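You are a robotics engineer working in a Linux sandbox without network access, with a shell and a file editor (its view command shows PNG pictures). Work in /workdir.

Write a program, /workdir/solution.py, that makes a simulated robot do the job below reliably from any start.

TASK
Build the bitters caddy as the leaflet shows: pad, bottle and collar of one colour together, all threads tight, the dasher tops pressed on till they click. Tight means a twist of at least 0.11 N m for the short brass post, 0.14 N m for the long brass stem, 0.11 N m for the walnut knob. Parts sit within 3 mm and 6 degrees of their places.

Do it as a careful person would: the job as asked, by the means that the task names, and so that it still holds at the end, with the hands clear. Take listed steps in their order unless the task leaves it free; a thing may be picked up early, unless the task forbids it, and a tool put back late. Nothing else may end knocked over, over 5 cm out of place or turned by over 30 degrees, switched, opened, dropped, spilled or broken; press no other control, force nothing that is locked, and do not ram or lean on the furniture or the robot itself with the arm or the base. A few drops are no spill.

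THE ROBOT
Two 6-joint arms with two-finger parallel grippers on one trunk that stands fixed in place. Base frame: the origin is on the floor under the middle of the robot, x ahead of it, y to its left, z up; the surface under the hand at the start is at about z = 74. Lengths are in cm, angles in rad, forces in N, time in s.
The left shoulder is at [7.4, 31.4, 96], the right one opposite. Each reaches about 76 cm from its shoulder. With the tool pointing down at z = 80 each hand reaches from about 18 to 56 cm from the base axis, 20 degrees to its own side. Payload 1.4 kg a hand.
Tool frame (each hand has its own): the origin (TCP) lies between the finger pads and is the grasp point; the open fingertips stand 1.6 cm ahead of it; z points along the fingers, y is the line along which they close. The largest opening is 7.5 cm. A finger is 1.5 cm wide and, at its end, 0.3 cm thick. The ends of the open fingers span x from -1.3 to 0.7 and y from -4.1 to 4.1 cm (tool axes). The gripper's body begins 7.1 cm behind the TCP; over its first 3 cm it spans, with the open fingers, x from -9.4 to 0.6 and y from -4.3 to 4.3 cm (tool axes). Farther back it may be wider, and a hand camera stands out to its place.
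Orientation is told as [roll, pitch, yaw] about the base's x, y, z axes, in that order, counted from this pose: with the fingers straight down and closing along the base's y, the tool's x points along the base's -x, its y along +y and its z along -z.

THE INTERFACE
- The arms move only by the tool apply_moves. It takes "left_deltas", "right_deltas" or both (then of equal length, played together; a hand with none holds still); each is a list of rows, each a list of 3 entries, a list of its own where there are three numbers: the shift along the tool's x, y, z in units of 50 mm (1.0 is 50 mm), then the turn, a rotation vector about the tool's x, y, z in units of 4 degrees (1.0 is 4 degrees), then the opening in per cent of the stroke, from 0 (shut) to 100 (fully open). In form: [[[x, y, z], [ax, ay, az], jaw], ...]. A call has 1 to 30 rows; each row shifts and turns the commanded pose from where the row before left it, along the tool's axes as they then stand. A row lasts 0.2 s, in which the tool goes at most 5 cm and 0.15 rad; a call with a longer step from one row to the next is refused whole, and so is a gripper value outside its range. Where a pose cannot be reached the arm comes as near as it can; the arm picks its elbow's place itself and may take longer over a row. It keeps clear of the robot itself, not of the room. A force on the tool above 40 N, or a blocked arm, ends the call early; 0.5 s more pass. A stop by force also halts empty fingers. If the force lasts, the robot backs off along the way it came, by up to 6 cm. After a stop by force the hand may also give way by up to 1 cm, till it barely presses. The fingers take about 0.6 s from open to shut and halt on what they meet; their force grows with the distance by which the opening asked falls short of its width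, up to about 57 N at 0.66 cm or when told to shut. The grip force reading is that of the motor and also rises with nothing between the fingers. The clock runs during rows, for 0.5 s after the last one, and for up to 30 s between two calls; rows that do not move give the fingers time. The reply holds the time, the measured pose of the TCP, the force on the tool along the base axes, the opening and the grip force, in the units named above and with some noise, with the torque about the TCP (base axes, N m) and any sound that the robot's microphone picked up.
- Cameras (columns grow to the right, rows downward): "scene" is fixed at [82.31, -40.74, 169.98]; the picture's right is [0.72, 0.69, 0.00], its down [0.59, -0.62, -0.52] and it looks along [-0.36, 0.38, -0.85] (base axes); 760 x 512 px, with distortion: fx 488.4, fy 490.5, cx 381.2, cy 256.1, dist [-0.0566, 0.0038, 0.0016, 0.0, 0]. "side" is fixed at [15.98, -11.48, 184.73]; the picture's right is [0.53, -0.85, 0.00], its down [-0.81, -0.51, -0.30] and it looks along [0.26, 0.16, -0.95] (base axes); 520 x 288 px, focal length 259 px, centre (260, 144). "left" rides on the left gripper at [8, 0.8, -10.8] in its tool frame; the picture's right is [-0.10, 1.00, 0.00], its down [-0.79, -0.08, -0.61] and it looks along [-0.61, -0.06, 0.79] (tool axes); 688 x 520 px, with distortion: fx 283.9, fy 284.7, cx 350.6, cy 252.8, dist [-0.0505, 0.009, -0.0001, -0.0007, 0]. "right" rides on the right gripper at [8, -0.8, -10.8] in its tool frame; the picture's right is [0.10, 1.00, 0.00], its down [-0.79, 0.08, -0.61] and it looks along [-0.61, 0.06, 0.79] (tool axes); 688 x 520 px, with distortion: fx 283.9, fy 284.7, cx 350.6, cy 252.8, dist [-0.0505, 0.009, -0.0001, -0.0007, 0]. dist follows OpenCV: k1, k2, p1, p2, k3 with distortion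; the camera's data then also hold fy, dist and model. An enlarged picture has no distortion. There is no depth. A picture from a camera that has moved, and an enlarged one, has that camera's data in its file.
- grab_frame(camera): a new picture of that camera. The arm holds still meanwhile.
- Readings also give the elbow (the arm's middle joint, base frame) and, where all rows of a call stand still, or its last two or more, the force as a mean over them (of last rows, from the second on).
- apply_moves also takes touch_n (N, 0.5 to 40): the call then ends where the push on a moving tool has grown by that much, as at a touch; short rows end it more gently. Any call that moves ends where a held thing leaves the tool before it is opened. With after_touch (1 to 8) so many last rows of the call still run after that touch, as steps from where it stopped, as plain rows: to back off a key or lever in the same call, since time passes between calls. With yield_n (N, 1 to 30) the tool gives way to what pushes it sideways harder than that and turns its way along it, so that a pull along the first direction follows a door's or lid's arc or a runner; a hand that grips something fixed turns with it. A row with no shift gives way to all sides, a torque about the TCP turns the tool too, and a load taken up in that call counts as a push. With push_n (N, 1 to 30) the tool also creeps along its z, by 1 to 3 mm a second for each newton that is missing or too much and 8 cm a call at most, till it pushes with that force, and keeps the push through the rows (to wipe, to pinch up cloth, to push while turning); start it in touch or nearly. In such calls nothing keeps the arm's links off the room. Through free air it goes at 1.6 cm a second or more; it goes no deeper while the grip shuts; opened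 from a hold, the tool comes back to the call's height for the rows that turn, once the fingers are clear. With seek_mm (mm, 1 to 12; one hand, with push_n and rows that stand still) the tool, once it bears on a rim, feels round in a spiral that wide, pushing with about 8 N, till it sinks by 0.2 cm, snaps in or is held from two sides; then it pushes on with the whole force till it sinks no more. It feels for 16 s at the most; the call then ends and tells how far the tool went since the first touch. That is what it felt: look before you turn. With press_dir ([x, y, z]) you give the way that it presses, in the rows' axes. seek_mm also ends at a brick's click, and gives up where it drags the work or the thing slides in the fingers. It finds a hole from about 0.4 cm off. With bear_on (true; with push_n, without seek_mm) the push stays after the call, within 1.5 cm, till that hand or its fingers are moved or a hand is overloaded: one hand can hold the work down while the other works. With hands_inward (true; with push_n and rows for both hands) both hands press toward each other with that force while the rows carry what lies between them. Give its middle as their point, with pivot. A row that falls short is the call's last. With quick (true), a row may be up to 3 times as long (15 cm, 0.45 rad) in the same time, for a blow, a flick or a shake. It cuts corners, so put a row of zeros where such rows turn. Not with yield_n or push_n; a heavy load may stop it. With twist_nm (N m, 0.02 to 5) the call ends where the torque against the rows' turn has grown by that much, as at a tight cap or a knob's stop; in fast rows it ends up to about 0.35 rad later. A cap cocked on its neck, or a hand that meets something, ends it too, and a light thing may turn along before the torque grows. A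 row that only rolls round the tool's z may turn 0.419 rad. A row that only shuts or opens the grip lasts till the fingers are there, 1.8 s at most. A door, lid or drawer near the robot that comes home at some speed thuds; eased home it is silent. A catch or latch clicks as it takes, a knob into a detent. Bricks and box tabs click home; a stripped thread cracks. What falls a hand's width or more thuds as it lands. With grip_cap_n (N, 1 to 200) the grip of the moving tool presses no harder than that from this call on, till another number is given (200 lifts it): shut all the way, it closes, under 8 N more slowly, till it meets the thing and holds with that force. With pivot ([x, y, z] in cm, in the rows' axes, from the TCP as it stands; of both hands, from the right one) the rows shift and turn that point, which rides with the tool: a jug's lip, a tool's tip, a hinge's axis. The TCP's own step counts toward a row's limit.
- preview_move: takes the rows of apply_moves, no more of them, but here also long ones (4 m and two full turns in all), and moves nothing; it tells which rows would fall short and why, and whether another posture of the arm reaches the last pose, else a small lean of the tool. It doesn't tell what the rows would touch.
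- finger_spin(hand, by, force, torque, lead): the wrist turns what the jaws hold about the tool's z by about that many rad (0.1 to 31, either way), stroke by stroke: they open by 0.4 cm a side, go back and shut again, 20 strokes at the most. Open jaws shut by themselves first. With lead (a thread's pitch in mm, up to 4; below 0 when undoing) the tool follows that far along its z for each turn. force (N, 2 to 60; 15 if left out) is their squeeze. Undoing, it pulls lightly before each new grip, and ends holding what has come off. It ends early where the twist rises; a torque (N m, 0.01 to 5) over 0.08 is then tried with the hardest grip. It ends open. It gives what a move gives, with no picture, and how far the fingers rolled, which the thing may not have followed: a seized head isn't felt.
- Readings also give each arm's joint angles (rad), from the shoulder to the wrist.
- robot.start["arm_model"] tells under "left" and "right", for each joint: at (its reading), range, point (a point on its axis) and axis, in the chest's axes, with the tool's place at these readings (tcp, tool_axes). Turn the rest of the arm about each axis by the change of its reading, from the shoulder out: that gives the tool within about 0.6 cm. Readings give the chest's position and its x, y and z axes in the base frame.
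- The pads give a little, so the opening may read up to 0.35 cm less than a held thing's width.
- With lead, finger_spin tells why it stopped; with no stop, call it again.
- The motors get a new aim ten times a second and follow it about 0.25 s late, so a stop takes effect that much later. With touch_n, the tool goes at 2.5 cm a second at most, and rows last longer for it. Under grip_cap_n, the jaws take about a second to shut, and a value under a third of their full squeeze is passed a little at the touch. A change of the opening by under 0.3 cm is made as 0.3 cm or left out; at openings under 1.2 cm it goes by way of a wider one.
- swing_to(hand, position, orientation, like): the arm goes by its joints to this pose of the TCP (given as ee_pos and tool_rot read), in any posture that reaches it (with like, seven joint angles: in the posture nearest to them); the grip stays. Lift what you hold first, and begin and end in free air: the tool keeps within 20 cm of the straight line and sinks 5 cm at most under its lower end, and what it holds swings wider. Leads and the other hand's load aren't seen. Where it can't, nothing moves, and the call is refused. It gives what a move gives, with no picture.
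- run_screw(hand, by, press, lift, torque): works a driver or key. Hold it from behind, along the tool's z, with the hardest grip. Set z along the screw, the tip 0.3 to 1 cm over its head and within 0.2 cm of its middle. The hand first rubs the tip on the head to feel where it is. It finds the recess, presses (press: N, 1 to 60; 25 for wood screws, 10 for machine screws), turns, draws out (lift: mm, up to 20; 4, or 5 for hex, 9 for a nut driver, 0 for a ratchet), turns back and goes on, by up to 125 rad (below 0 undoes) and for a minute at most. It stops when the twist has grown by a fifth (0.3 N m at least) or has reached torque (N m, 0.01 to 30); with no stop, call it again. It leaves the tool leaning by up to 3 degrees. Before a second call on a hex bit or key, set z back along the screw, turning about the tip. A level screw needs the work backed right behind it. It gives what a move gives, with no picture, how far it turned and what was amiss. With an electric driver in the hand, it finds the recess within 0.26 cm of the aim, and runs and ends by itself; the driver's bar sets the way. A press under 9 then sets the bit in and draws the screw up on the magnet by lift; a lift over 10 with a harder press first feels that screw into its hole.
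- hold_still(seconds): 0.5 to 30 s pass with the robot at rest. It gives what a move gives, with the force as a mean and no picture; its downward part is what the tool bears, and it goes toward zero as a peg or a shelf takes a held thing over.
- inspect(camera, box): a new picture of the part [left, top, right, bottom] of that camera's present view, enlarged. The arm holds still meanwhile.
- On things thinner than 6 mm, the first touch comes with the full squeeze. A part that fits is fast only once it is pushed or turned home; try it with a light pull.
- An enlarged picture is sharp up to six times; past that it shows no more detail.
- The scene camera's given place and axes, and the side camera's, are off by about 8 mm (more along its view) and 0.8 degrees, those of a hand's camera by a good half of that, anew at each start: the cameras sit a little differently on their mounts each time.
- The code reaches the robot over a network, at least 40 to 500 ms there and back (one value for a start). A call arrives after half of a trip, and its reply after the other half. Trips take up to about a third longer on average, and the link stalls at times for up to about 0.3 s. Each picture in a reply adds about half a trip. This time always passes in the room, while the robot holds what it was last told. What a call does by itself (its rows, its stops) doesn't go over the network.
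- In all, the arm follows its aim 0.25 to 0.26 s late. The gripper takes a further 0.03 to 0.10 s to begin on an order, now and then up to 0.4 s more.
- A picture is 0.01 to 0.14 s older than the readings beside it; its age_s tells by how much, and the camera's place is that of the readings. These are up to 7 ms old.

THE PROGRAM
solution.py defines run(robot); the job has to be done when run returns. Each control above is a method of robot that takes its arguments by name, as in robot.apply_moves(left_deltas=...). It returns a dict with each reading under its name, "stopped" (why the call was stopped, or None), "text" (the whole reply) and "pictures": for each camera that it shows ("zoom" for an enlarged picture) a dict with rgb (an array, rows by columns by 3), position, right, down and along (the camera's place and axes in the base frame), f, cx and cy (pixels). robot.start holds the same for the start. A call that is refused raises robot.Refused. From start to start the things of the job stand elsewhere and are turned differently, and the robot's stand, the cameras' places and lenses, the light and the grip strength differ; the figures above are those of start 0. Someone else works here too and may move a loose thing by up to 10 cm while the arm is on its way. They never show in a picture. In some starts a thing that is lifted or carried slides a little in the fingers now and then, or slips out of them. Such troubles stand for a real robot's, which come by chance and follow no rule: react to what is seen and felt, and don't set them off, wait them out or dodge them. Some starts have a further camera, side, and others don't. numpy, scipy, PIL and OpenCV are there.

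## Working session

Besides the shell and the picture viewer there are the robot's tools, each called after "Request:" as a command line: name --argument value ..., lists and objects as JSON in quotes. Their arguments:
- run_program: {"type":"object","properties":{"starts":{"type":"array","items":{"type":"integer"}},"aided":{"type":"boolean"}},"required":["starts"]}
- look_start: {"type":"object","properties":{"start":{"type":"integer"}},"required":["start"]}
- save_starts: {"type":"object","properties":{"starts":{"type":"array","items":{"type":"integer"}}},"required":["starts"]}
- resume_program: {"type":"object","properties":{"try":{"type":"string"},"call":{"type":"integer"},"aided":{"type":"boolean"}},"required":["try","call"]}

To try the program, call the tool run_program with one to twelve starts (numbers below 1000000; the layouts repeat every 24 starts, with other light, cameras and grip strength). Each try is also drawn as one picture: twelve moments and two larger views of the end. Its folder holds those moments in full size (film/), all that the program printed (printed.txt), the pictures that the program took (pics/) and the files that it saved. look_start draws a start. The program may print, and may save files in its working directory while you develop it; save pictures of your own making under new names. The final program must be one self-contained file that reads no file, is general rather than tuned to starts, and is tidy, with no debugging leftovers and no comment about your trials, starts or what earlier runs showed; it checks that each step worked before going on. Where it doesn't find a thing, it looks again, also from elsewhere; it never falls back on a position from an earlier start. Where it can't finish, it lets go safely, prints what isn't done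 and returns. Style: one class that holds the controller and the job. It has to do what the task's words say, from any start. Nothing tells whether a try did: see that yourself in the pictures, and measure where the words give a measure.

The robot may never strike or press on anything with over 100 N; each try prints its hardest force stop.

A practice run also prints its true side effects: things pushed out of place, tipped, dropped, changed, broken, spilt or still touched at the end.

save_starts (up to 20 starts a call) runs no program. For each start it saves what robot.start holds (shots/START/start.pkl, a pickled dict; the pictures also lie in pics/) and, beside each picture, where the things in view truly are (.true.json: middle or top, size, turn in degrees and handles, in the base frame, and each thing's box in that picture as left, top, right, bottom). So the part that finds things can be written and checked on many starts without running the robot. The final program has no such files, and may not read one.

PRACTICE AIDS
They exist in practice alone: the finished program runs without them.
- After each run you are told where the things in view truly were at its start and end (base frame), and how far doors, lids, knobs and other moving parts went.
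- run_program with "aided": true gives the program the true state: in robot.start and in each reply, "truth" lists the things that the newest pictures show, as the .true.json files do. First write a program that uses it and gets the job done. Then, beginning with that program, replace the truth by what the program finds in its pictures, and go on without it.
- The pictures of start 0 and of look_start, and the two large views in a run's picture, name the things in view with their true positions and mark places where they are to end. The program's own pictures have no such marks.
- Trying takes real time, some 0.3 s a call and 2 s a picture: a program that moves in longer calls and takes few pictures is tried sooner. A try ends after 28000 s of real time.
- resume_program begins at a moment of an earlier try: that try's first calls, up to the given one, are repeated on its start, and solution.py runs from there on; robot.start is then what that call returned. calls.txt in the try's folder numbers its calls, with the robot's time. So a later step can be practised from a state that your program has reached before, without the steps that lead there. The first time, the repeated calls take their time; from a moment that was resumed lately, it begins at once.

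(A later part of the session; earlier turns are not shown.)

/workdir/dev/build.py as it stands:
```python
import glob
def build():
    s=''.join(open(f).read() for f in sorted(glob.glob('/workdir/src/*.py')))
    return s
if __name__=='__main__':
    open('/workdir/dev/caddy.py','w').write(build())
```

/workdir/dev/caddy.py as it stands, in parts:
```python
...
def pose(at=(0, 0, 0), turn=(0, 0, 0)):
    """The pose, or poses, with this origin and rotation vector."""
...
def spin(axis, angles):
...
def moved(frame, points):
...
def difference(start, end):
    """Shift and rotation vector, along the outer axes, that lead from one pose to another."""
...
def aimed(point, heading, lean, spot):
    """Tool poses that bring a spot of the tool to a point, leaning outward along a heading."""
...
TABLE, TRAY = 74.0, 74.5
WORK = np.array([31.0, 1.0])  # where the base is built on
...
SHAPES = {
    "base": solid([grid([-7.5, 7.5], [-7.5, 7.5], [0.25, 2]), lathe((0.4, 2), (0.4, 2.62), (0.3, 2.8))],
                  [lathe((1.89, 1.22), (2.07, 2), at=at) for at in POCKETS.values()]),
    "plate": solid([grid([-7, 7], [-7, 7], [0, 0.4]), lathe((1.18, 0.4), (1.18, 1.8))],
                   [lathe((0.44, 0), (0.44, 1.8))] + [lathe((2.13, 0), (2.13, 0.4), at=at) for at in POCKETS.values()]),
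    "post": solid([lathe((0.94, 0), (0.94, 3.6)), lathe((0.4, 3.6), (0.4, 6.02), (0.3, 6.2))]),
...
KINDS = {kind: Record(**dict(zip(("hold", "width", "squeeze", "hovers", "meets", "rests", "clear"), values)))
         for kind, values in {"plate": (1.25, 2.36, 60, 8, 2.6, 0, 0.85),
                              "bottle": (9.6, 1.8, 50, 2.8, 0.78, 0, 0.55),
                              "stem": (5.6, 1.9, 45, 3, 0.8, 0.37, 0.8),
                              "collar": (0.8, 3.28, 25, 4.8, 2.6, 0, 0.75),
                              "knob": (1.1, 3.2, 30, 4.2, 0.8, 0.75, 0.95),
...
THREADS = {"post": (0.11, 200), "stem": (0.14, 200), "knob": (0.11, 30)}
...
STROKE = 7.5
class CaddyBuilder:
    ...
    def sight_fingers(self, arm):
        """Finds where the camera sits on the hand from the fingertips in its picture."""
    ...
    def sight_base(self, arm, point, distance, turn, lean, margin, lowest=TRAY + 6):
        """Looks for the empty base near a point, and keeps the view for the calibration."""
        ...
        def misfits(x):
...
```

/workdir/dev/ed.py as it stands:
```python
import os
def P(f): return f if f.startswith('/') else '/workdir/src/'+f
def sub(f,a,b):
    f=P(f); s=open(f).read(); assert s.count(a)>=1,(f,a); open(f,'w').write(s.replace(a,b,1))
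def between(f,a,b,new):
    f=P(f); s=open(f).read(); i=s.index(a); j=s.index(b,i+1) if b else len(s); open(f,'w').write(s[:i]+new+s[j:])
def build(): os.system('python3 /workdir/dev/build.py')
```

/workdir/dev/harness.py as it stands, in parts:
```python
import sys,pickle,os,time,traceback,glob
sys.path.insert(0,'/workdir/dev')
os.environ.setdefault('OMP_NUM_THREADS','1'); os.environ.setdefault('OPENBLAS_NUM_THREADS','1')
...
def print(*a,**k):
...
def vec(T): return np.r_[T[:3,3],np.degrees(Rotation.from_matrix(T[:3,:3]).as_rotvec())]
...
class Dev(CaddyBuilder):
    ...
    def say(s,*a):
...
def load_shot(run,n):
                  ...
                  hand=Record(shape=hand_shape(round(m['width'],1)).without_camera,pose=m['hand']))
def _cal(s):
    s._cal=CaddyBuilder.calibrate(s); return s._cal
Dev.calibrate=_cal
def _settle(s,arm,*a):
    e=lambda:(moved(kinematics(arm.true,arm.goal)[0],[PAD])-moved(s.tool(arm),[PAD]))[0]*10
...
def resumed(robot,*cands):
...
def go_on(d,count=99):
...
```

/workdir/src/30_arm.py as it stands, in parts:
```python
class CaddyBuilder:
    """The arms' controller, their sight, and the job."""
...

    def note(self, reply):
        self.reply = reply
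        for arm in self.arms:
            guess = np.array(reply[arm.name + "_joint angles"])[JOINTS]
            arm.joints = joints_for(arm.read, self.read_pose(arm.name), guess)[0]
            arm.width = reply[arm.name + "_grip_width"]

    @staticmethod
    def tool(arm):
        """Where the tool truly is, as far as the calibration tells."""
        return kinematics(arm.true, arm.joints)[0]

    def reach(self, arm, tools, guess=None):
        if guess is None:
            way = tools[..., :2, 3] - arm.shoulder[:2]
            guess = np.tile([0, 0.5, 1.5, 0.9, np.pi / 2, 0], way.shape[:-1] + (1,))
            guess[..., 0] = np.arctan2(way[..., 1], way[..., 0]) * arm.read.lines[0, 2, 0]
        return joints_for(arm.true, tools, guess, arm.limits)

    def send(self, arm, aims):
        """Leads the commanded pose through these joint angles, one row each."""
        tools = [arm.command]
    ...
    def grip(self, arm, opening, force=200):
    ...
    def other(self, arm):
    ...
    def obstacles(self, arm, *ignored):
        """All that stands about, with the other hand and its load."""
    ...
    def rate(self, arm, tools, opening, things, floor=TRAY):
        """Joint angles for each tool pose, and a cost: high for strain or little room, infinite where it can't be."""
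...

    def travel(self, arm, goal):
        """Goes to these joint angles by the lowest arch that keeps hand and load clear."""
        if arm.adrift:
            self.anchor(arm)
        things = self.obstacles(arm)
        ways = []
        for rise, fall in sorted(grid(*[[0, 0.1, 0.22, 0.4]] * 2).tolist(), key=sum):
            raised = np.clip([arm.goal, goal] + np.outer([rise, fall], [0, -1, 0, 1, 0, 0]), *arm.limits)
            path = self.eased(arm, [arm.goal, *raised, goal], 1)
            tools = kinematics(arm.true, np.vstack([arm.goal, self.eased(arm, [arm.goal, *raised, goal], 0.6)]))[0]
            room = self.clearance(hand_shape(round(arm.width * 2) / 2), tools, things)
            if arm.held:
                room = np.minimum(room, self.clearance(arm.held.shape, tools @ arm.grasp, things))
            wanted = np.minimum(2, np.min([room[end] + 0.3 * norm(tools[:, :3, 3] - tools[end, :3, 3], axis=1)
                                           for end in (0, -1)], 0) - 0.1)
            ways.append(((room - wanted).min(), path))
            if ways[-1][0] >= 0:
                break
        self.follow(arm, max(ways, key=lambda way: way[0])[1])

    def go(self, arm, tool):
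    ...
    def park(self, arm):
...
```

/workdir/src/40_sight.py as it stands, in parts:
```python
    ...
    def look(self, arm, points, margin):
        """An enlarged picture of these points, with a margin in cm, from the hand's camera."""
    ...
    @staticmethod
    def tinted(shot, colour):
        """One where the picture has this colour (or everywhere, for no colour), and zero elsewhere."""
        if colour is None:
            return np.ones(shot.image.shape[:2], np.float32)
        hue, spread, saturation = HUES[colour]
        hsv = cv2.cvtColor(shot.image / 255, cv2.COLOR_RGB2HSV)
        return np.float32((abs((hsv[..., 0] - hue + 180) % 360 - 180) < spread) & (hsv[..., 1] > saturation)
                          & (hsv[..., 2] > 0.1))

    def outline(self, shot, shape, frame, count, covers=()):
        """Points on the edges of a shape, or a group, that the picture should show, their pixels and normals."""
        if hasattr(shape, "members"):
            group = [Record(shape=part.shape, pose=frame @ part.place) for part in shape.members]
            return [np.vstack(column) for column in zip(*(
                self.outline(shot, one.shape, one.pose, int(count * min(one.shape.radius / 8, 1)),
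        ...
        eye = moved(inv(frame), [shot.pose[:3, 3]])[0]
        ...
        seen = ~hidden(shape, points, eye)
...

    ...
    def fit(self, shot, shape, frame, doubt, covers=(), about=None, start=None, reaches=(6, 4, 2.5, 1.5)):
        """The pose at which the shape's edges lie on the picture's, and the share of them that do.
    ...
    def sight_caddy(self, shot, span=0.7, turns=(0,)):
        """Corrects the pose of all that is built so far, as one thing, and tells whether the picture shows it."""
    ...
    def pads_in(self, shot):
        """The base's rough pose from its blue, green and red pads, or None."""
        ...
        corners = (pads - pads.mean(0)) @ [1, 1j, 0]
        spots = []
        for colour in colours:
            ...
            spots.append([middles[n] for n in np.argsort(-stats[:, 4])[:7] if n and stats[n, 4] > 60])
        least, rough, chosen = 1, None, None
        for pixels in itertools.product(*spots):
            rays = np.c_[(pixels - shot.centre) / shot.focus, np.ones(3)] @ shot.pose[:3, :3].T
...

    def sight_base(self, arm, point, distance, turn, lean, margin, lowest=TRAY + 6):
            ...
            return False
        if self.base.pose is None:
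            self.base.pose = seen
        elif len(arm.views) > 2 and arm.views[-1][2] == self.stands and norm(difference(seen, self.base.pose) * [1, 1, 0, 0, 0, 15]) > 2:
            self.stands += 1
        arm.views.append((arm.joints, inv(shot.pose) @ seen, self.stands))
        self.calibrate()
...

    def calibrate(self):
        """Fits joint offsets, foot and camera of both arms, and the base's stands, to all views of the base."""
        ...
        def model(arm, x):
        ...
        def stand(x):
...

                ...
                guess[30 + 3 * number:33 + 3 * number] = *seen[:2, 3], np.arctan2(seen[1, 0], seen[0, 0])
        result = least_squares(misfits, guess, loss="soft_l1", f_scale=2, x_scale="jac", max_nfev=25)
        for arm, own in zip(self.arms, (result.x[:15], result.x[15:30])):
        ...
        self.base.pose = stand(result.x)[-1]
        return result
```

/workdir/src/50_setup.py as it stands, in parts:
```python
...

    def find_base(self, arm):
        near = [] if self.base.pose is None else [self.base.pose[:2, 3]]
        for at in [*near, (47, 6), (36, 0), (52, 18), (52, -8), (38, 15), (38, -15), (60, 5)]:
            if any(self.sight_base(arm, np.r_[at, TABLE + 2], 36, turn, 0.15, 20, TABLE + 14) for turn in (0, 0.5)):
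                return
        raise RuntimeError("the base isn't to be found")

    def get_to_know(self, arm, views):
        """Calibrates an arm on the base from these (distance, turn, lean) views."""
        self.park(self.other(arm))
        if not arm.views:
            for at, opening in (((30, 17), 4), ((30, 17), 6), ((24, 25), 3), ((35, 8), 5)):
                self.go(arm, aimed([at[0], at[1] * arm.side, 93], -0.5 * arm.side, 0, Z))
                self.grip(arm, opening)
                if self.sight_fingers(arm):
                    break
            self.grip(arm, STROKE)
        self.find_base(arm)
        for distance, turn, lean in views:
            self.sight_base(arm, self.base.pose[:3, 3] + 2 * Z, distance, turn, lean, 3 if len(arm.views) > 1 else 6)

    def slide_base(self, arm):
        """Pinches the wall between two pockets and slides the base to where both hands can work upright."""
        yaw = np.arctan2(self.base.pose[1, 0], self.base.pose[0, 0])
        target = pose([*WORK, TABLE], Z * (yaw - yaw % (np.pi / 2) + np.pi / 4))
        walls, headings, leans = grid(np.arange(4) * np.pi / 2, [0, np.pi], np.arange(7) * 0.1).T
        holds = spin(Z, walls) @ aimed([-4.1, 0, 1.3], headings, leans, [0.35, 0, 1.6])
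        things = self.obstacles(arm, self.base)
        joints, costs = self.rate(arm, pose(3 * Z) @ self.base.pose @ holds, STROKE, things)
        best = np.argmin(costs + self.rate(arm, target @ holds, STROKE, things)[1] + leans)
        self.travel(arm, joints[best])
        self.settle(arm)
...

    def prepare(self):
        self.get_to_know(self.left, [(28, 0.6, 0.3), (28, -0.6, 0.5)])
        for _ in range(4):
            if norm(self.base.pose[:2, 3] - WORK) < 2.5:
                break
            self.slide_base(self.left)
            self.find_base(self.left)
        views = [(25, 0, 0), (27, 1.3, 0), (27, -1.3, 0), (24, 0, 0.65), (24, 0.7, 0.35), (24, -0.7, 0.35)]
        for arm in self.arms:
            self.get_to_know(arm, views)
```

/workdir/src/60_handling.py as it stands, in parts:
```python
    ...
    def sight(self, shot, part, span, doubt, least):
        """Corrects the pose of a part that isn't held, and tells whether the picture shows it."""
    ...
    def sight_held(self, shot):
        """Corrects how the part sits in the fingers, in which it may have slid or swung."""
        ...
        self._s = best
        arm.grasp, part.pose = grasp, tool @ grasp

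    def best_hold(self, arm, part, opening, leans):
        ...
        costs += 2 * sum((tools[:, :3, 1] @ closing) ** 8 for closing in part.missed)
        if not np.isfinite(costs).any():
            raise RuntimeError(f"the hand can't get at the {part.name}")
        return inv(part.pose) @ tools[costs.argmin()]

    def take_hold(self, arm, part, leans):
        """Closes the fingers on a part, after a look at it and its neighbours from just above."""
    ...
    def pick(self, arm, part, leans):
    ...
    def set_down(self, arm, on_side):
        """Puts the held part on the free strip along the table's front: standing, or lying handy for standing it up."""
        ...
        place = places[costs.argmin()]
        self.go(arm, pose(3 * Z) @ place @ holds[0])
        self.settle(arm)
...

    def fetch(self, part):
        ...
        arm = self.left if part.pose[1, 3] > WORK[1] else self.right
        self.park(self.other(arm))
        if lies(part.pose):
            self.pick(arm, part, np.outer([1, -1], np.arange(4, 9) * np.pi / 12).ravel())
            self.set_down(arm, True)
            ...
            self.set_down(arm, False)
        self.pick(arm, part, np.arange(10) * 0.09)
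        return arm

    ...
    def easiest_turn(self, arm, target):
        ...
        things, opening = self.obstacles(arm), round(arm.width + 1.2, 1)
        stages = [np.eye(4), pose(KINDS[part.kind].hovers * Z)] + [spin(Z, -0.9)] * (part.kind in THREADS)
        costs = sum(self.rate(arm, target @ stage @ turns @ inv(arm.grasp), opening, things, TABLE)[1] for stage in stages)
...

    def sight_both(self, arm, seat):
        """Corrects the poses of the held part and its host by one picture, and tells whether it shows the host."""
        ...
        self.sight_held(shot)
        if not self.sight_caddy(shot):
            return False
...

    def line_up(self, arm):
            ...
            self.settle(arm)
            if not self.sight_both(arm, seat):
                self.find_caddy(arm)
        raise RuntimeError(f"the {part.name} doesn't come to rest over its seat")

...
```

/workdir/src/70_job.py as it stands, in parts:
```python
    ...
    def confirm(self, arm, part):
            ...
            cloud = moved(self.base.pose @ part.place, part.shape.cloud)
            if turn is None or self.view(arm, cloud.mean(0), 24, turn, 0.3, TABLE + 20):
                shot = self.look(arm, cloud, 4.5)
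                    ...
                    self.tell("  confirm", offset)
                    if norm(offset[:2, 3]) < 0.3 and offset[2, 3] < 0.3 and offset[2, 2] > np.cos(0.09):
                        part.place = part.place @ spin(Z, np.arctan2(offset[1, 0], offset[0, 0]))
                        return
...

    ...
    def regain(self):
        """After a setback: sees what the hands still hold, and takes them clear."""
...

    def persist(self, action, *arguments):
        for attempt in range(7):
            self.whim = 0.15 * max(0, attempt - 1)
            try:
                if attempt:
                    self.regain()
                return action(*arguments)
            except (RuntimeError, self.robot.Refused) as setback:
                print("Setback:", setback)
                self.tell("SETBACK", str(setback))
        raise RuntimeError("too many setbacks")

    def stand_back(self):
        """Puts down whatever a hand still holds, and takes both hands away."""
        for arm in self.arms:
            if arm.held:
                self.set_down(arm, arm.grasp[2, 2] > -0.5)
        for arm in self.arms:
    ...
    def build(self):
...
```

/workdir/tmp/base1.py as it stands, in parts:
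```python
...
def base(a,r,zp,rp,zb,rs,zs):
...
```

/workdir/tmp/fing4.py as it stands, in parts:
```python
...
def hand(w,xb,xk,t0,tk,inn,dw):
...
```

```bash
cd /workdir; cat > tmp/e.py <<'E'
import sys; sys.path.insert(0,'/workdir/dev')
from ed import *
# pale pads
sub('40_sight.py','def tinted(shot, colour):','def tinted(shot, colour, richness=1.0):')
between('40_sight.py','        return np.float32((abs((hsv','    def outline','''        return np.float32((abs((hsv[..., 0] - hue + 180) % 360 - 180) < spread)
                          & (hsv[..., 1] > richness * saturation) & (hsv[..., 2] > 0.1))

''')
between('40_sight.py','        spots = []','        least, rough, chosen','''        spots = {colour: [] for colour in colours}
        for colour, richness in itertools.product(colours, (1, 0.6)):
            mask = self.tinted(shot, colour, richness).astype(np.uint8)
            _, _, stats, middles = cv2.connectedComponentsWithStats(mask)
            spots[colour] += [middles[n] for n in np.argsort(-stats[:, 4])[:7] if n and stats[n, 4] > 60]
''')
sub('40_sight.py','itertools.product(*spots)','itertools.product(*spots.values())')
between('40_sight.py','        if self.base.pose is None:\n            self.base.pose = seen','        arm.views.append','''        if self.base.pose is None:
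            self.base.pose = seen
        elif len(arm.views) > 2 and arm.views[-1][2] == self.stands:
            self.stands += int(norm(difference(seen, self.base.pose) * [1, 1, 0, 0, 0, 15]) > 2)
''')
between('40_sight.py','        result = least_squares(misfits','        return result','''        for loss, scale in (("soft_l1", 2), ("cauchy", 5)):
            result = least_squares(misfits, guess, loss=loss, f_scale=scale, x_scale="jac", max_nfev=25)
            guess = result.x
        for arm, own in zip(self.arms, (guess[:15], guess[15:30])):
            arm.true, arm.mount = model(arm, own)
        self.base.pose = stand(guess)[-1]
''')
sub('40_sight.py','        return result\n','        self._cal = result\n')
# sliding the base
sub('50_setup.py','np.arange(7) * 0.1).T','np.arange(8) * 0.1).T')
between('50_setup.py','        best = np.argmin(costs','        self.travel(arm, joints[best])','''        costs += self.rate(arm, target @ holds, STROKE, things)[1] + 1.5 * leans
        best = self.cheapest(costs, "the hand can't get at the base")
''')
between('50_setup.py','    def prepare(self):','        views = [(25','''    def prepare(self):
        self.get_to_know(self.left, [])
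        for _ in range(4):
            if norm(self.base.pose[:2, 3] - WORK) < 2.5:
                break
            arm = self.left if self.base.pose[1, 3] > 0 else self.right
            if len(arm.views) < 3:
                self.get_to_know(arm, [(28, 0.6, 0.3), (28, -0.6, 0.5)])
            self.slide_base(arm)
            self.find_base(arm)
''')
sub('50_setup.py','''        things = self.obstacles(arm, self.base)
''','''        self.park(self.other(arm))
        things = self.obstacles(arm, self.base)
''')
sub('50_setup.py','''            self.grip(arm, STROKE)
        self.find_base(arm)
''','''            self.grip(arm, STROKE)
        if not arm.views or arm.views[-1][2] < self.stands or len(arm.views) > 1:
            self.find_base(arm)
''')
sub('30_arm.py','''    def travel(self, arm, goal):''','''    @staticmethod
    def cheapest(costs, trouble):
        if not np.isfinite(costs).any():
            raise RuntimeError(trouble)
        return costs.argmin()

    def travel(self, arm, goal):''')
between('60_handling.py','''        if not np.isfinite(costs).any():
            raise RuntimeError(f"the hand can't get at''','''    def take_hold''','''        return inv(part.pose) @ tools[self.cheapest(costs, f"the hand can't get at the {part.name}")]

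''')
between('60_handling.py','''        if not np.isfinite(costs).any():
            raise RuntimeError(f"there is no room to put''','''        self.go(arm, pose(3 * Z) @ place''','''        place = places[self.cheapest(costs, f"there is no room to put the {part.name} down")]
''')
between('60_handling.py','''        stages = [np.eye(4)''','''    def sight_both''','''        stages = [np.eye(4), pose((KINDS[part.kind].hovers + 1.5) * Z)] + [spin(Z, -0.9)] * (part.kind in THREADS)
        costs = sum(self.rate(arm, target @ stage @ turns @ inv(arm.grasp), opening, things, TABLE)[1]
                    for stage in stages)
        return turns[self.cheapest(costs, f"there is no room to fit the {part.name}")]

''')
sub('60_handling.py','''        self.pick(arm, part, np.arange(10) * 0.09)
''','''        # Only at about this lean do the fingers pass between the bottles with the plate.
        self.pick(arm, part, [0.33, 0.39] if part.kind == "plate" else np.arange(10) * 0.09)
''')
between('60_handling.py','    def sight_both','        if not self.sight_caddy(shot):','''    def sight_seat(self, arm, seat, grasp_too):
        """Corrects the pose of the held part's host, and maybe the grasp, and tells whether the host is in sight."""
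        part, host = arm.held, arm.held.host
        shown = np.vstack([moved(self.tool(arm) @ arm.grasp, part.shape.cloud), moved(host.pose @ seat, [-2 * Z])])
        shot = self.look(arm, shown, 3)
        if grasp_too:
            self.sight_held(shot)
        part.pose = shot.hand.pose @ arm.grasp
''')
sub('60_handling.py','if not self.sight_both(arm, seat):','if not self.sight_seat(arm, seat, True):')
sub('60_handling.py','        self.sight_both(arm, seat)\n','        self.sight_seat(arm, seat, False)\n')
sub('60_handling.py','arm.grasp, part.pose = grasp, tool @ grasp','arm.grasp = grasp')
sub('70_job.py','self.set_down(arm, arm.grasp[2, 2] > -0.5)','self.set_down(arm, bool(arm.grasp[2, 2] > -0.5))')
sub('70_job.py','cloud.mean(0), 24, turn, 0.3, TABLE + 20)','cloud.mean(0), 28, turn, 0.3, TABLE + 15)')
sub('70_job.py','''                    if norm(offset[:2, 3]) < 0.3 and offset[2, 3] < 0.3 and offset[2, 2] > np.cos(0.09):
''','''                    shift = moved(offset, [part.shape.middle])[0] - part.shape.middle
                    if norm(shift[:2]) < 0.3 and shift[2] < 0.3 and offset[2, 2] > np.cos(0.09):
''')
between('70_job.py','    def persist','    def stand_back','''    def persist(self, action, *arguments):
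        """Tries an action over and over, now and then from scratch, with empty hands."""
        for attempt in range(10):
            self.whim = 0.15 * np.clip(attempt - 1, 0, 4)
            try:
                if attempt:
                    self.regain()
                if attempt in (4, 7):
                    self.stand_back()
                return action(*arguments)
            except (RuntimeError, ValueError, self.robot.Refused) as setback:
                print("Setback:", setback)
                self.tell("SETBACK", str(setback))
        raise RuntimeError("too many setbacks")

''')
sub('/workdir/dev/harness.py','''def _cal(s):
    s._cal=CaddyBuilder.calibrate(s); return s._cal
Dev.calibrate=_cal
''','')
build()
E
python3 tmp/e.py; cat > tmp/q.py <<'E'
import sys; sys.path.insert(0,'/workdir/dev')
from harness import *
def load(run,start,call):
    d=object.__new__(CaddyBuilder); d.__dict__.update(pickle.load(open(f"/workdir/runs/{run:03d}_start{start}/state_{call}.pkl",'rb'))); return d
d=load(31,129,58)
for n in(18,20,22,24,26,28,30,32,34):
    sh=load_shot('/workdir/runs/031_start133',n); t=time.time(); r=d.pads_in(sh); t=time.time()-t
    print(n,round(t,2),r is not None and (vec(r),d.fit(sh,SHAPES['base'],r,[2]*3+[.1]*3,[sh.hand],reaches=(14,9,6,4,2.5,1.5))[1]))
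for run in sorted(glob.glob('/workdir/runs/03[01]_*')):
    st=sorted(int(f.split('_')[-1][:-4]) for f in glob.glob(run+'/state_*'))
    d=object.__new__(CaddyBuilder); d.__dict__.update(pickle.load(open(f"{run}/state_{st[0]}.pkl",'rb')))
    if not d.right.views: continue
    old=d._cal.x; t=time.time(); d.calibrate(); print(run[-8:],round(time.time()-t,2),abs(d._cal.x-old).max().round(3),abs(d._cal.fun[30:]).max().round(1))
E
python3 tmp/q.py
```

```text
18 0.04 (array([ 55.956,  -3.725,  74.201,   0.059,  -0.06 , -63.643]), np.float32(0.8520272))
20 0.04 (array([ 55.832,  -3.82 ,  74.143,   0.025,  -0.052, -63.702]), np.float32(0.9419847))
22 0.03 (array([ 56.043,  -3.369,  74.193,   0.021,  -0.021, -63.422]), np.float32(0.83422124))
24 0.03 (array([ 55.81 ,  -3.632,  74.14 ,   0.005,   0.017, -63.856]), np.float32(0.92984664))
26 0.03 False
28 0.03 (array([ 56.005,  -3.692,  73.934,   0.202,  -0.015, -63.613]), np.float32(0.831078))
30 0.04 (array([ 56.237,  -3.255,  74.037,   0.133,   0.013, -63.567]), np.float32(0.9246061))
32 0.04 (array([ 55.992,  -3.537,  73.993,   0.108,   0.084, -63.855]), np.float32(0.9571652))
34 0.03 (array([ 55.552,  -3.942,  74.224,  -0.057,  -0.1  , -63.546]), np.float32(0.9356823))
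start100 0.25 0.024 5.1
start102 0.19 0.018 3.8
start103 0.28 0.024 4.7
start113 0.23 0.017 5.5
start114 0.23 0.013 4.1
_start96 0.32 1.235 9.6
_start97 0.28 0.023 4.8
_start99 0.35 0.011 2.8
start123 0.25 0.011 4.2
start125 0.33 0.052 4.9
start128 0.31 0.031 3.0
start129 0.36 0.03 6.0
start131 0.34 0.019 4.2
start132 0.3 0.019 5.3
start134 0.36 0.03 5.1
start135 0.3 0.017 6.3
start139 0.27 0.022 4.8
start141 0.41 0.024 3.5
```

```bash
cd /workdir; cat > tmp/e.py <<'E'
import sys; sys.path.insert(0,'/workdir/dev')
from ed import *
between('50_setup.py','    def find_base(self, arm):','    def slide_base','''    def find_base(self, arm):
        self.park(self.other(arm))
        if not arm.views:
            for at, opening in (((30, 17), 4), ((30, 17), 6), ((24, 25), 3), ((35, 8), 5)):
                self.go(arm, aimed([at[0], at[1] * arm.side, 93], -0.5 * arm.side, 0, Z))
                self.grip(arm, opening)
                if self.sight_fingers(arm):
                    break
        self.grip(arm, STROKE)
        near = [] if self.base.pose is None else [self.base.pose[:2, 3]]
        for at in [*near, (47, 6), (36, 0), (52, 18), (52, -8), (38, 15), (38, -15), (60, 5)]:
            if any(self.sight_base(arm, np.r_[at, TABLE + 2], 36, turn, 0.15, 20, TABLE + 14) for turn in (0, 0.5)):
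                return
        raise RuntimeError("the base isn't to be found")

    def study_base(self, arm, views):
        """Calibrates an arm on the base from these (distance, turn, lean) views."""
        self.park(self.other(arm))
        if not arm.views or arm.views[-1][2] < self.stands:
            self.find_base(arm)
        for distance, turn, lean in views:
            self.sight_base(arm, self.base.pose[:3, 3] + 2 * Z, distance, turn, lean, 3 if len(arm.views) > 1 else 6)

''')
between('50_setup.py','    def prepare(self):',None,'''    def prepare(self):
        """Finds the base, brings it near, and calibrates both arms on it."""
        self.find_base(self.left)
        for _ in range(4):
            if norm(self.base.pose[:2, 3] - WORK) < 2.5:
                break
            arm = self.left if self.base.pose[1, 3] > 0 else self.right
            self.study_base(arm, [(28, 0.6, 0.3), (28, -0.6, 0.5)] if len(arm.views) < 3 else [])
            self.slide_base(arm)
            self.find_base(arm)
        views = [(25, 0, 0), (27, 1.3, 0), (27, -1.3, 0), (24, 0, 0.65), (24, 0.7, 0.35), (24, -0.7, 0.35)]
        for arm in self.arms:
            self.study_base(arm, views)

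''')
sub('50_setup.py','''        self.park(self.other(arm))
        things = self.obstacles(arm, self.base)
''','''        things = self.obstacles(arm, self.base)
''')
build()
E
python3 tmp/e.py; head -c 200 src/55_finding.py; cat > tmp/q.py <<'E'
import sys; sys.path.insert(0,'/workdir/dev')
from harness import *
run='/workdir/runs/030_start96'
st=sorted(int(f.split('_')[-1][:-4]) for f in glob.glob(run+'/state_*'))
d=object.__new__(CaddyBuilder); d.__dict__.update(pickle.load(open(f"{run}/state_{st[0]}.pkl",'rb')))
old=d._cal; d.calibrate(); print(old.x.round(2)); print(d._cal.x.round(2)); print([v[2] for a in d.arms for v in a.views]); print(old.fun[30:].reshape(-1,6).round(1)); print(d._cal.fun[30:].reshape(-1,6).round(1)); print(old.cost,d._cal.cost,old.nfev,d._cal.nfev)
E
python3 tmp/q.py
```

```text
    # ---- Finding the parts ----

    def likely_places(self, shot, part, lying):
        """The poses at which the part might rest in the picture, likeliest first."""
        shape = part.shape
   [-0.01 -0.    0.    0.08  0.06 -0.03  0.86 -0.44 -0.38 -0.01  0.02  0.   -0.21 -0.2   0.13 -0.    0.    0.   -0.06  0.01  0.   -1.77  0.17  0.16  0.   -0.01 -0.    0.1   0.02  0.02 42.94  9.61  2.74
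 32.41 -0.71  2.38 32.93  1.3   2.38]
[ 0.01  0.02  0.02  0.06  0.07 -0.    1.22 -1.3   0.64 -0.    0.01  0.    0.04  0.04  0.08  0.01 -0.02 -0.01 -0.04  0.01  0.   -1.39 -1.05 -0.78  0.   -0.   -0.    0.06  0.02 -0.04 42.99  8.38  2.75
 32.58 -1.6   2.39 32.8   0.26  2.39]
[0, 0, 0, 1, 2, 2, 2, 2, 2, 2, 2, 2, 2, 2, 2, 2, 2]
[[-1.2  1.1 -3.   1.9  0.3 -0.9]
 [-0.6 -1.4  0.3  0.1  1.8 -0.5]
 [ 0.1  1.3  1.1  2.3 -5.5  1.4]
 [-0.1  0.4  1.2 -1.8  0.4 -0. ]
 [-2.2 -2.9 -0.5 -0.9 -0.5 -1.4]
 [ 1.7  1.8 -1.6 -0.7  0.2  1. ]
 [-3.6  0.4 -0.1 -0.5  0.9 -1.6]
 [-0.3  2.   1.7 -5.1  3.8  0.6]
 [-3.8 -0.8  1.6 -2.7 -4.3 -1.6]
 [-0.5 -0.5  1.4 -0.3  2.   0.2]
 [-1.8 -0.4  0.4 -1.7 -4.6  1.1]
 [ 0.7 -0.7 -1.   0.2  0.6  0.9]
 [-0.  -0.3  0.8  0.9  0.4 -0. ]
 [-1.7  0.4  2.3  0.6  0.1  1.9]
 [ 0.4 -1.3 -1.5  0.2  1.5 -0.4]
 [ 0.5 -0.3 -2.2 -0.2  0.4 -0.9]
 [-0.8  4.7  1.5  0.5  0.1 -0.2]]
[[ 3.5  0.1 -4.3  0.9  0.7 -0.6]
 [-2.3 -0.2 -0.8 -0.   0.2 -0.3]
 [-2.   5.2  0.   0.2  0.5  0.9]
 [ 0.1 -4.8  1.4 -2.   1.   0. ]
 [ 6.4 -4.1  0.5 -1.   0.3 -1.1]
 [ 9.6  0.1 -1.  -0.9  1.   1.4]
 [-1.6  1.6 -2.7  0.1  0.7 -1.3]
 [ 0.1  0.5 -0.4 -1.5  1.8  0.9]
 [ 3.1 -0.6  1.4 -0.6 -1.5 -1.3]
 [-1.5  0.6  1.3 -1.1  0.2  0. ]
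 [ 0.4  3.7 -0.2 -0.9  0.4  0.9]
 [-1.4 -4.9 -3.5  0.5  0.1  0.9]
 [ 0.6  0.2  2.7  1.1 -0.2 -0.1]
 [-1.6 -0.2  3.2  0.9 -1.   1.9]
 [ 0.1 -1.7 -0.3  0.7  0.9 -0.4]
 [ 1.4  1.  -4.1 -0.2 -0.3 -0.9]
 [ 0.7  5.8  0.1  1.3 -0.3 -0.2]]
120.49182498951524 163.6671574623884 25 20
```

```bash
cd /workdir; cat > tmp/q.py <<'E'
import sys; sys.path.insert(0,'/workdir/dev')
from harness import *
import scipy.optimize as so
def own(misfits,guess):
    scale=30
    w=np.ones(len(misfits(guess)))
    for rnd in range(5):
        r=so.least_squares(lambda x:misfits(x)*w,guess,x_scale='jac',max_nfev=10); guess=r.x
        w=1/np.sqrt(1+(misfits(guess)/4)**2)
    r.fun=misfits(guess); return r
def mk(mode):
    def f(misfits,guess,loss,f_scale,**k):
        if mode=='cur': return so.least_squares(misfits,guess,loss=loss,f_scale=f_scale,**k)
        if mode=='lin':
            if loss=='soft_l1': guess=so.least_squares(misfits,guess,**k).x
            return so.least_squares(misfits,guess,loss=loss,f_scale=f_scale,**k)
        if mode=='irls': return own(misfits,guess) if loss=='soft_l1' else Record(x=guess,fun=misfits(guess))
    return f
for run in sorted(glob.glob('/workdir/runs/03[01]_*')):
    st=sorted(int(f.split('_')[-1][:-4]) for f in glob.glob(run+'/state_*')); out=[]
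    for bad in(0,1):
      for mode in('cur','lin','irls'):
        d=object.__new__(CaddyBuilder); d.__dict__.update(pickle.load(open(f"{run}/state_{st[0]}.pkl",'rb')))
        if not d.right.views: continue
        old=d._cal
        if bad: j,s,n=d.left.views[0]; d.left.views[0]=(j,s@pose([5,3,0],Z*.2),n)
        caddy.least_squares=mk(mode); d.calibrate(); c=lambda r:(12.5*np.log(1+(np.delete(r.fun,range(30,36))/5)**2)).sum()
        out.append(round(c(d._cal)))
    if out: print(run[-8:],round(c(old)),out)
E
python3 tmp/q.py
```

```text
start100 96 [96, 96, 96, 107, 107, 107]
start102 66 [66, 66, 66, 63, 63, 63]
start103 74 [74, 74, 74, 86, 86, 78]
start113 81 [81, 81, 81, 77, 77, 77]
start114 61 [61, 61, 61, 63, 63, 62]
_start96 134 [151, 65, 65, 385, 69, 66]
_start97 54 [54, 54, 54, 120, 227, 196]
_start99 46 [46, 46, 46, 46, 46, 46]
start123 40 [40, 40, 40, 40, 40, 40]
start125 74 [73, 73, 73, 73, 73, 73]
start128 52 [52, 52, 52, 54, 54, 52]
start129 84 [83, 83, 83, 84, 84, 116]
start131 74 [74, 74, 74, 75, 75, 74]
start132 67 [67, 67, 67, 68, 68, 68]
start134 79 [79, 79, 79, 80, 80, 81]
start135 94 [94, 94, 94, 109, 109, 104]
start139 74 [74, 74, 74, 75, 75, 74]
start141 53 [53, 53, 53, 52, 52, 52]
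```

```bash
cd /workdir; cat > tmp/e.py <<'E'
import sys; sys.path.insert(0,'/workdir/dev')
from ed import *
sub('40_sight.py','(("soft_l1", 2), ("cauchy", 5)):','(("linear", 1), ("soft_l1", 2), ("cauchy", 5)):')
build()
E
python3 tmp/e.py; cat > solution.py <<'E'
import sys; sys.path.insert(0,'/workdir/dev')
from harness import *
def run(robot):
    d=resumed(robot,(31,128,439),(31,129,427))
    for p in d.parts: p.missed=[]
    go_on(d,1)
    try: d.persist(d.stand_back)
    except Exception: d.say(traceback.format_exc())
E
python3 -c "
import sys; sys.path.insert(0,'/workdir/dev'); import harness"; head -5 runs/031_start128/calls.txt; sed -n 437,442p runs/031_start128/calls.txt
```

```text
1 3.8 s apply_moves
2 7.3 s apply_moves
3 8.5 s apply_moves
4 8.6 s inspect
5 10.3 s apply_moves
437 1005.7 s apply_moves
438 1006.9 s apply_moves
439 1009.5 s apply_moves
440 1012.2 s apply_moves
441 1015.2 s apply_moves
442 1019.3 s apply_moves
```

Request:
resume_program --try "runs/031_start128" --call 439

```text
start 128: the program ran to its end; ended at 1133 s after 48 calls; force stops 0; side effects: none; picture: runs/032_start128/film.png
truly, at the start (base frame, cm): marble caddy base middle [47.4, 2.4, 75.4], turned -42.0 degrees; walnut gallery plate middle [58.3, -26.1, 75.4], turned -90.0 degrees; orange bitters bottle middle [60.4, 36.5, 79.9], turned -99.0 degrees; orange neck collar middle [52.9, 43.9, 75.0], turned -99.0 degrees; red bitters bottle middle [62.3, 48.7, 79.9], turned -99.0 degrees; red neck collar middle [54.6, 31.7, 75.0], turned -106.0 degrees; green bitters bottle middle [59.5, 30.3, 79.9], turned -99.0 degrees; green neck collar middle [53.9, 50.0, 75.0], turned -99.0 degrees; blue bitters bottle middle [46.7, 46.5, 79.9], turned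 -124.0 degrees; blue neck collar middle [58.1, 42.3, 75.0], turned 170.0 degrees; short brass post middle [52.8, -39.5, 75.4], turned 140.0 degrees; long brass stem middle [62.3, -38.1, 78.4], turned -90.0 degrees; walnut knob middle [46.3, -38.6, 75.8], turned -90.0 degrees; steel dasher top middle [26.1, 45.4, 75.5], turned 53.0 degrees; steel dasher top middle [44.7, 39.1, 76.0], turned -164.0 degrees; steel dasher top middle [34.3, -30.0, 75.5], turned 97.0 degrees
truly, at the end (base frame, cm): marble caddy base middle [33.4, -0.3, 75.4], turned -44.0 degrees; walnut gallery plate middle [33.3, -0.4, 80.5], turned -44.0 degrees; orange bitters bottle middle [27.6, -0.3, 80.6], turned -157.0 degrees; orange neck collar middle [52.9, 43.9, 75.0], turned -99.0 degrees; red bitters bottle middle [33.4, -6.1, 80.6], turned -155.0 degrees; red neck collar middle [54.6, 31.7, 75.0], turned -106.0 degrees; green bitters bottle middle [39.1, -0.2, 80.6], turned -141.0 degrees; green neck collar middle [53.9, 50.0, 75.0], turned -99.0 degrees; blue bitters bottle middle [33.3, 5.6, 80.6], turned 147.0 degrees; blue neck collar middle [58.1, 42.3, 75.0], turned 170.0 degrees; short brass post middle [33.4, -0.3, 79.1], turned 59.0 degrees; long brass stem middle [62.3, -38.1, 78.4], turned -90.0 degrees; walnut knob middle [46.3, -38.6, 75.8], turned -90.0 degrees; steel dasher top middle [26.1, 45.4, 75.5], turned 53.0 degrees; steel dasher top middle [44.7, 39.1, 76.0], turned -164.0 degrees; steel dasher top middle [34.3, -30.0, 75.5], turned 97.0 degrees
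```

```bash
cd /workdir; cat > solution.py <<'E'
import sys; sys.path.insert(0,'/workdir/dev')
from harness import *
def run(robot):
    d=Dev(robot)
    try: d.build()
    except Exception: d.say(traceback.format_exc()); print(traceback.format_exc()[-300:])
E
df -h /workdir | tail -1; du -sh runs
```

```text
/dev/vda        252G  5.1G   77G   7% /
3.3G	runs
```

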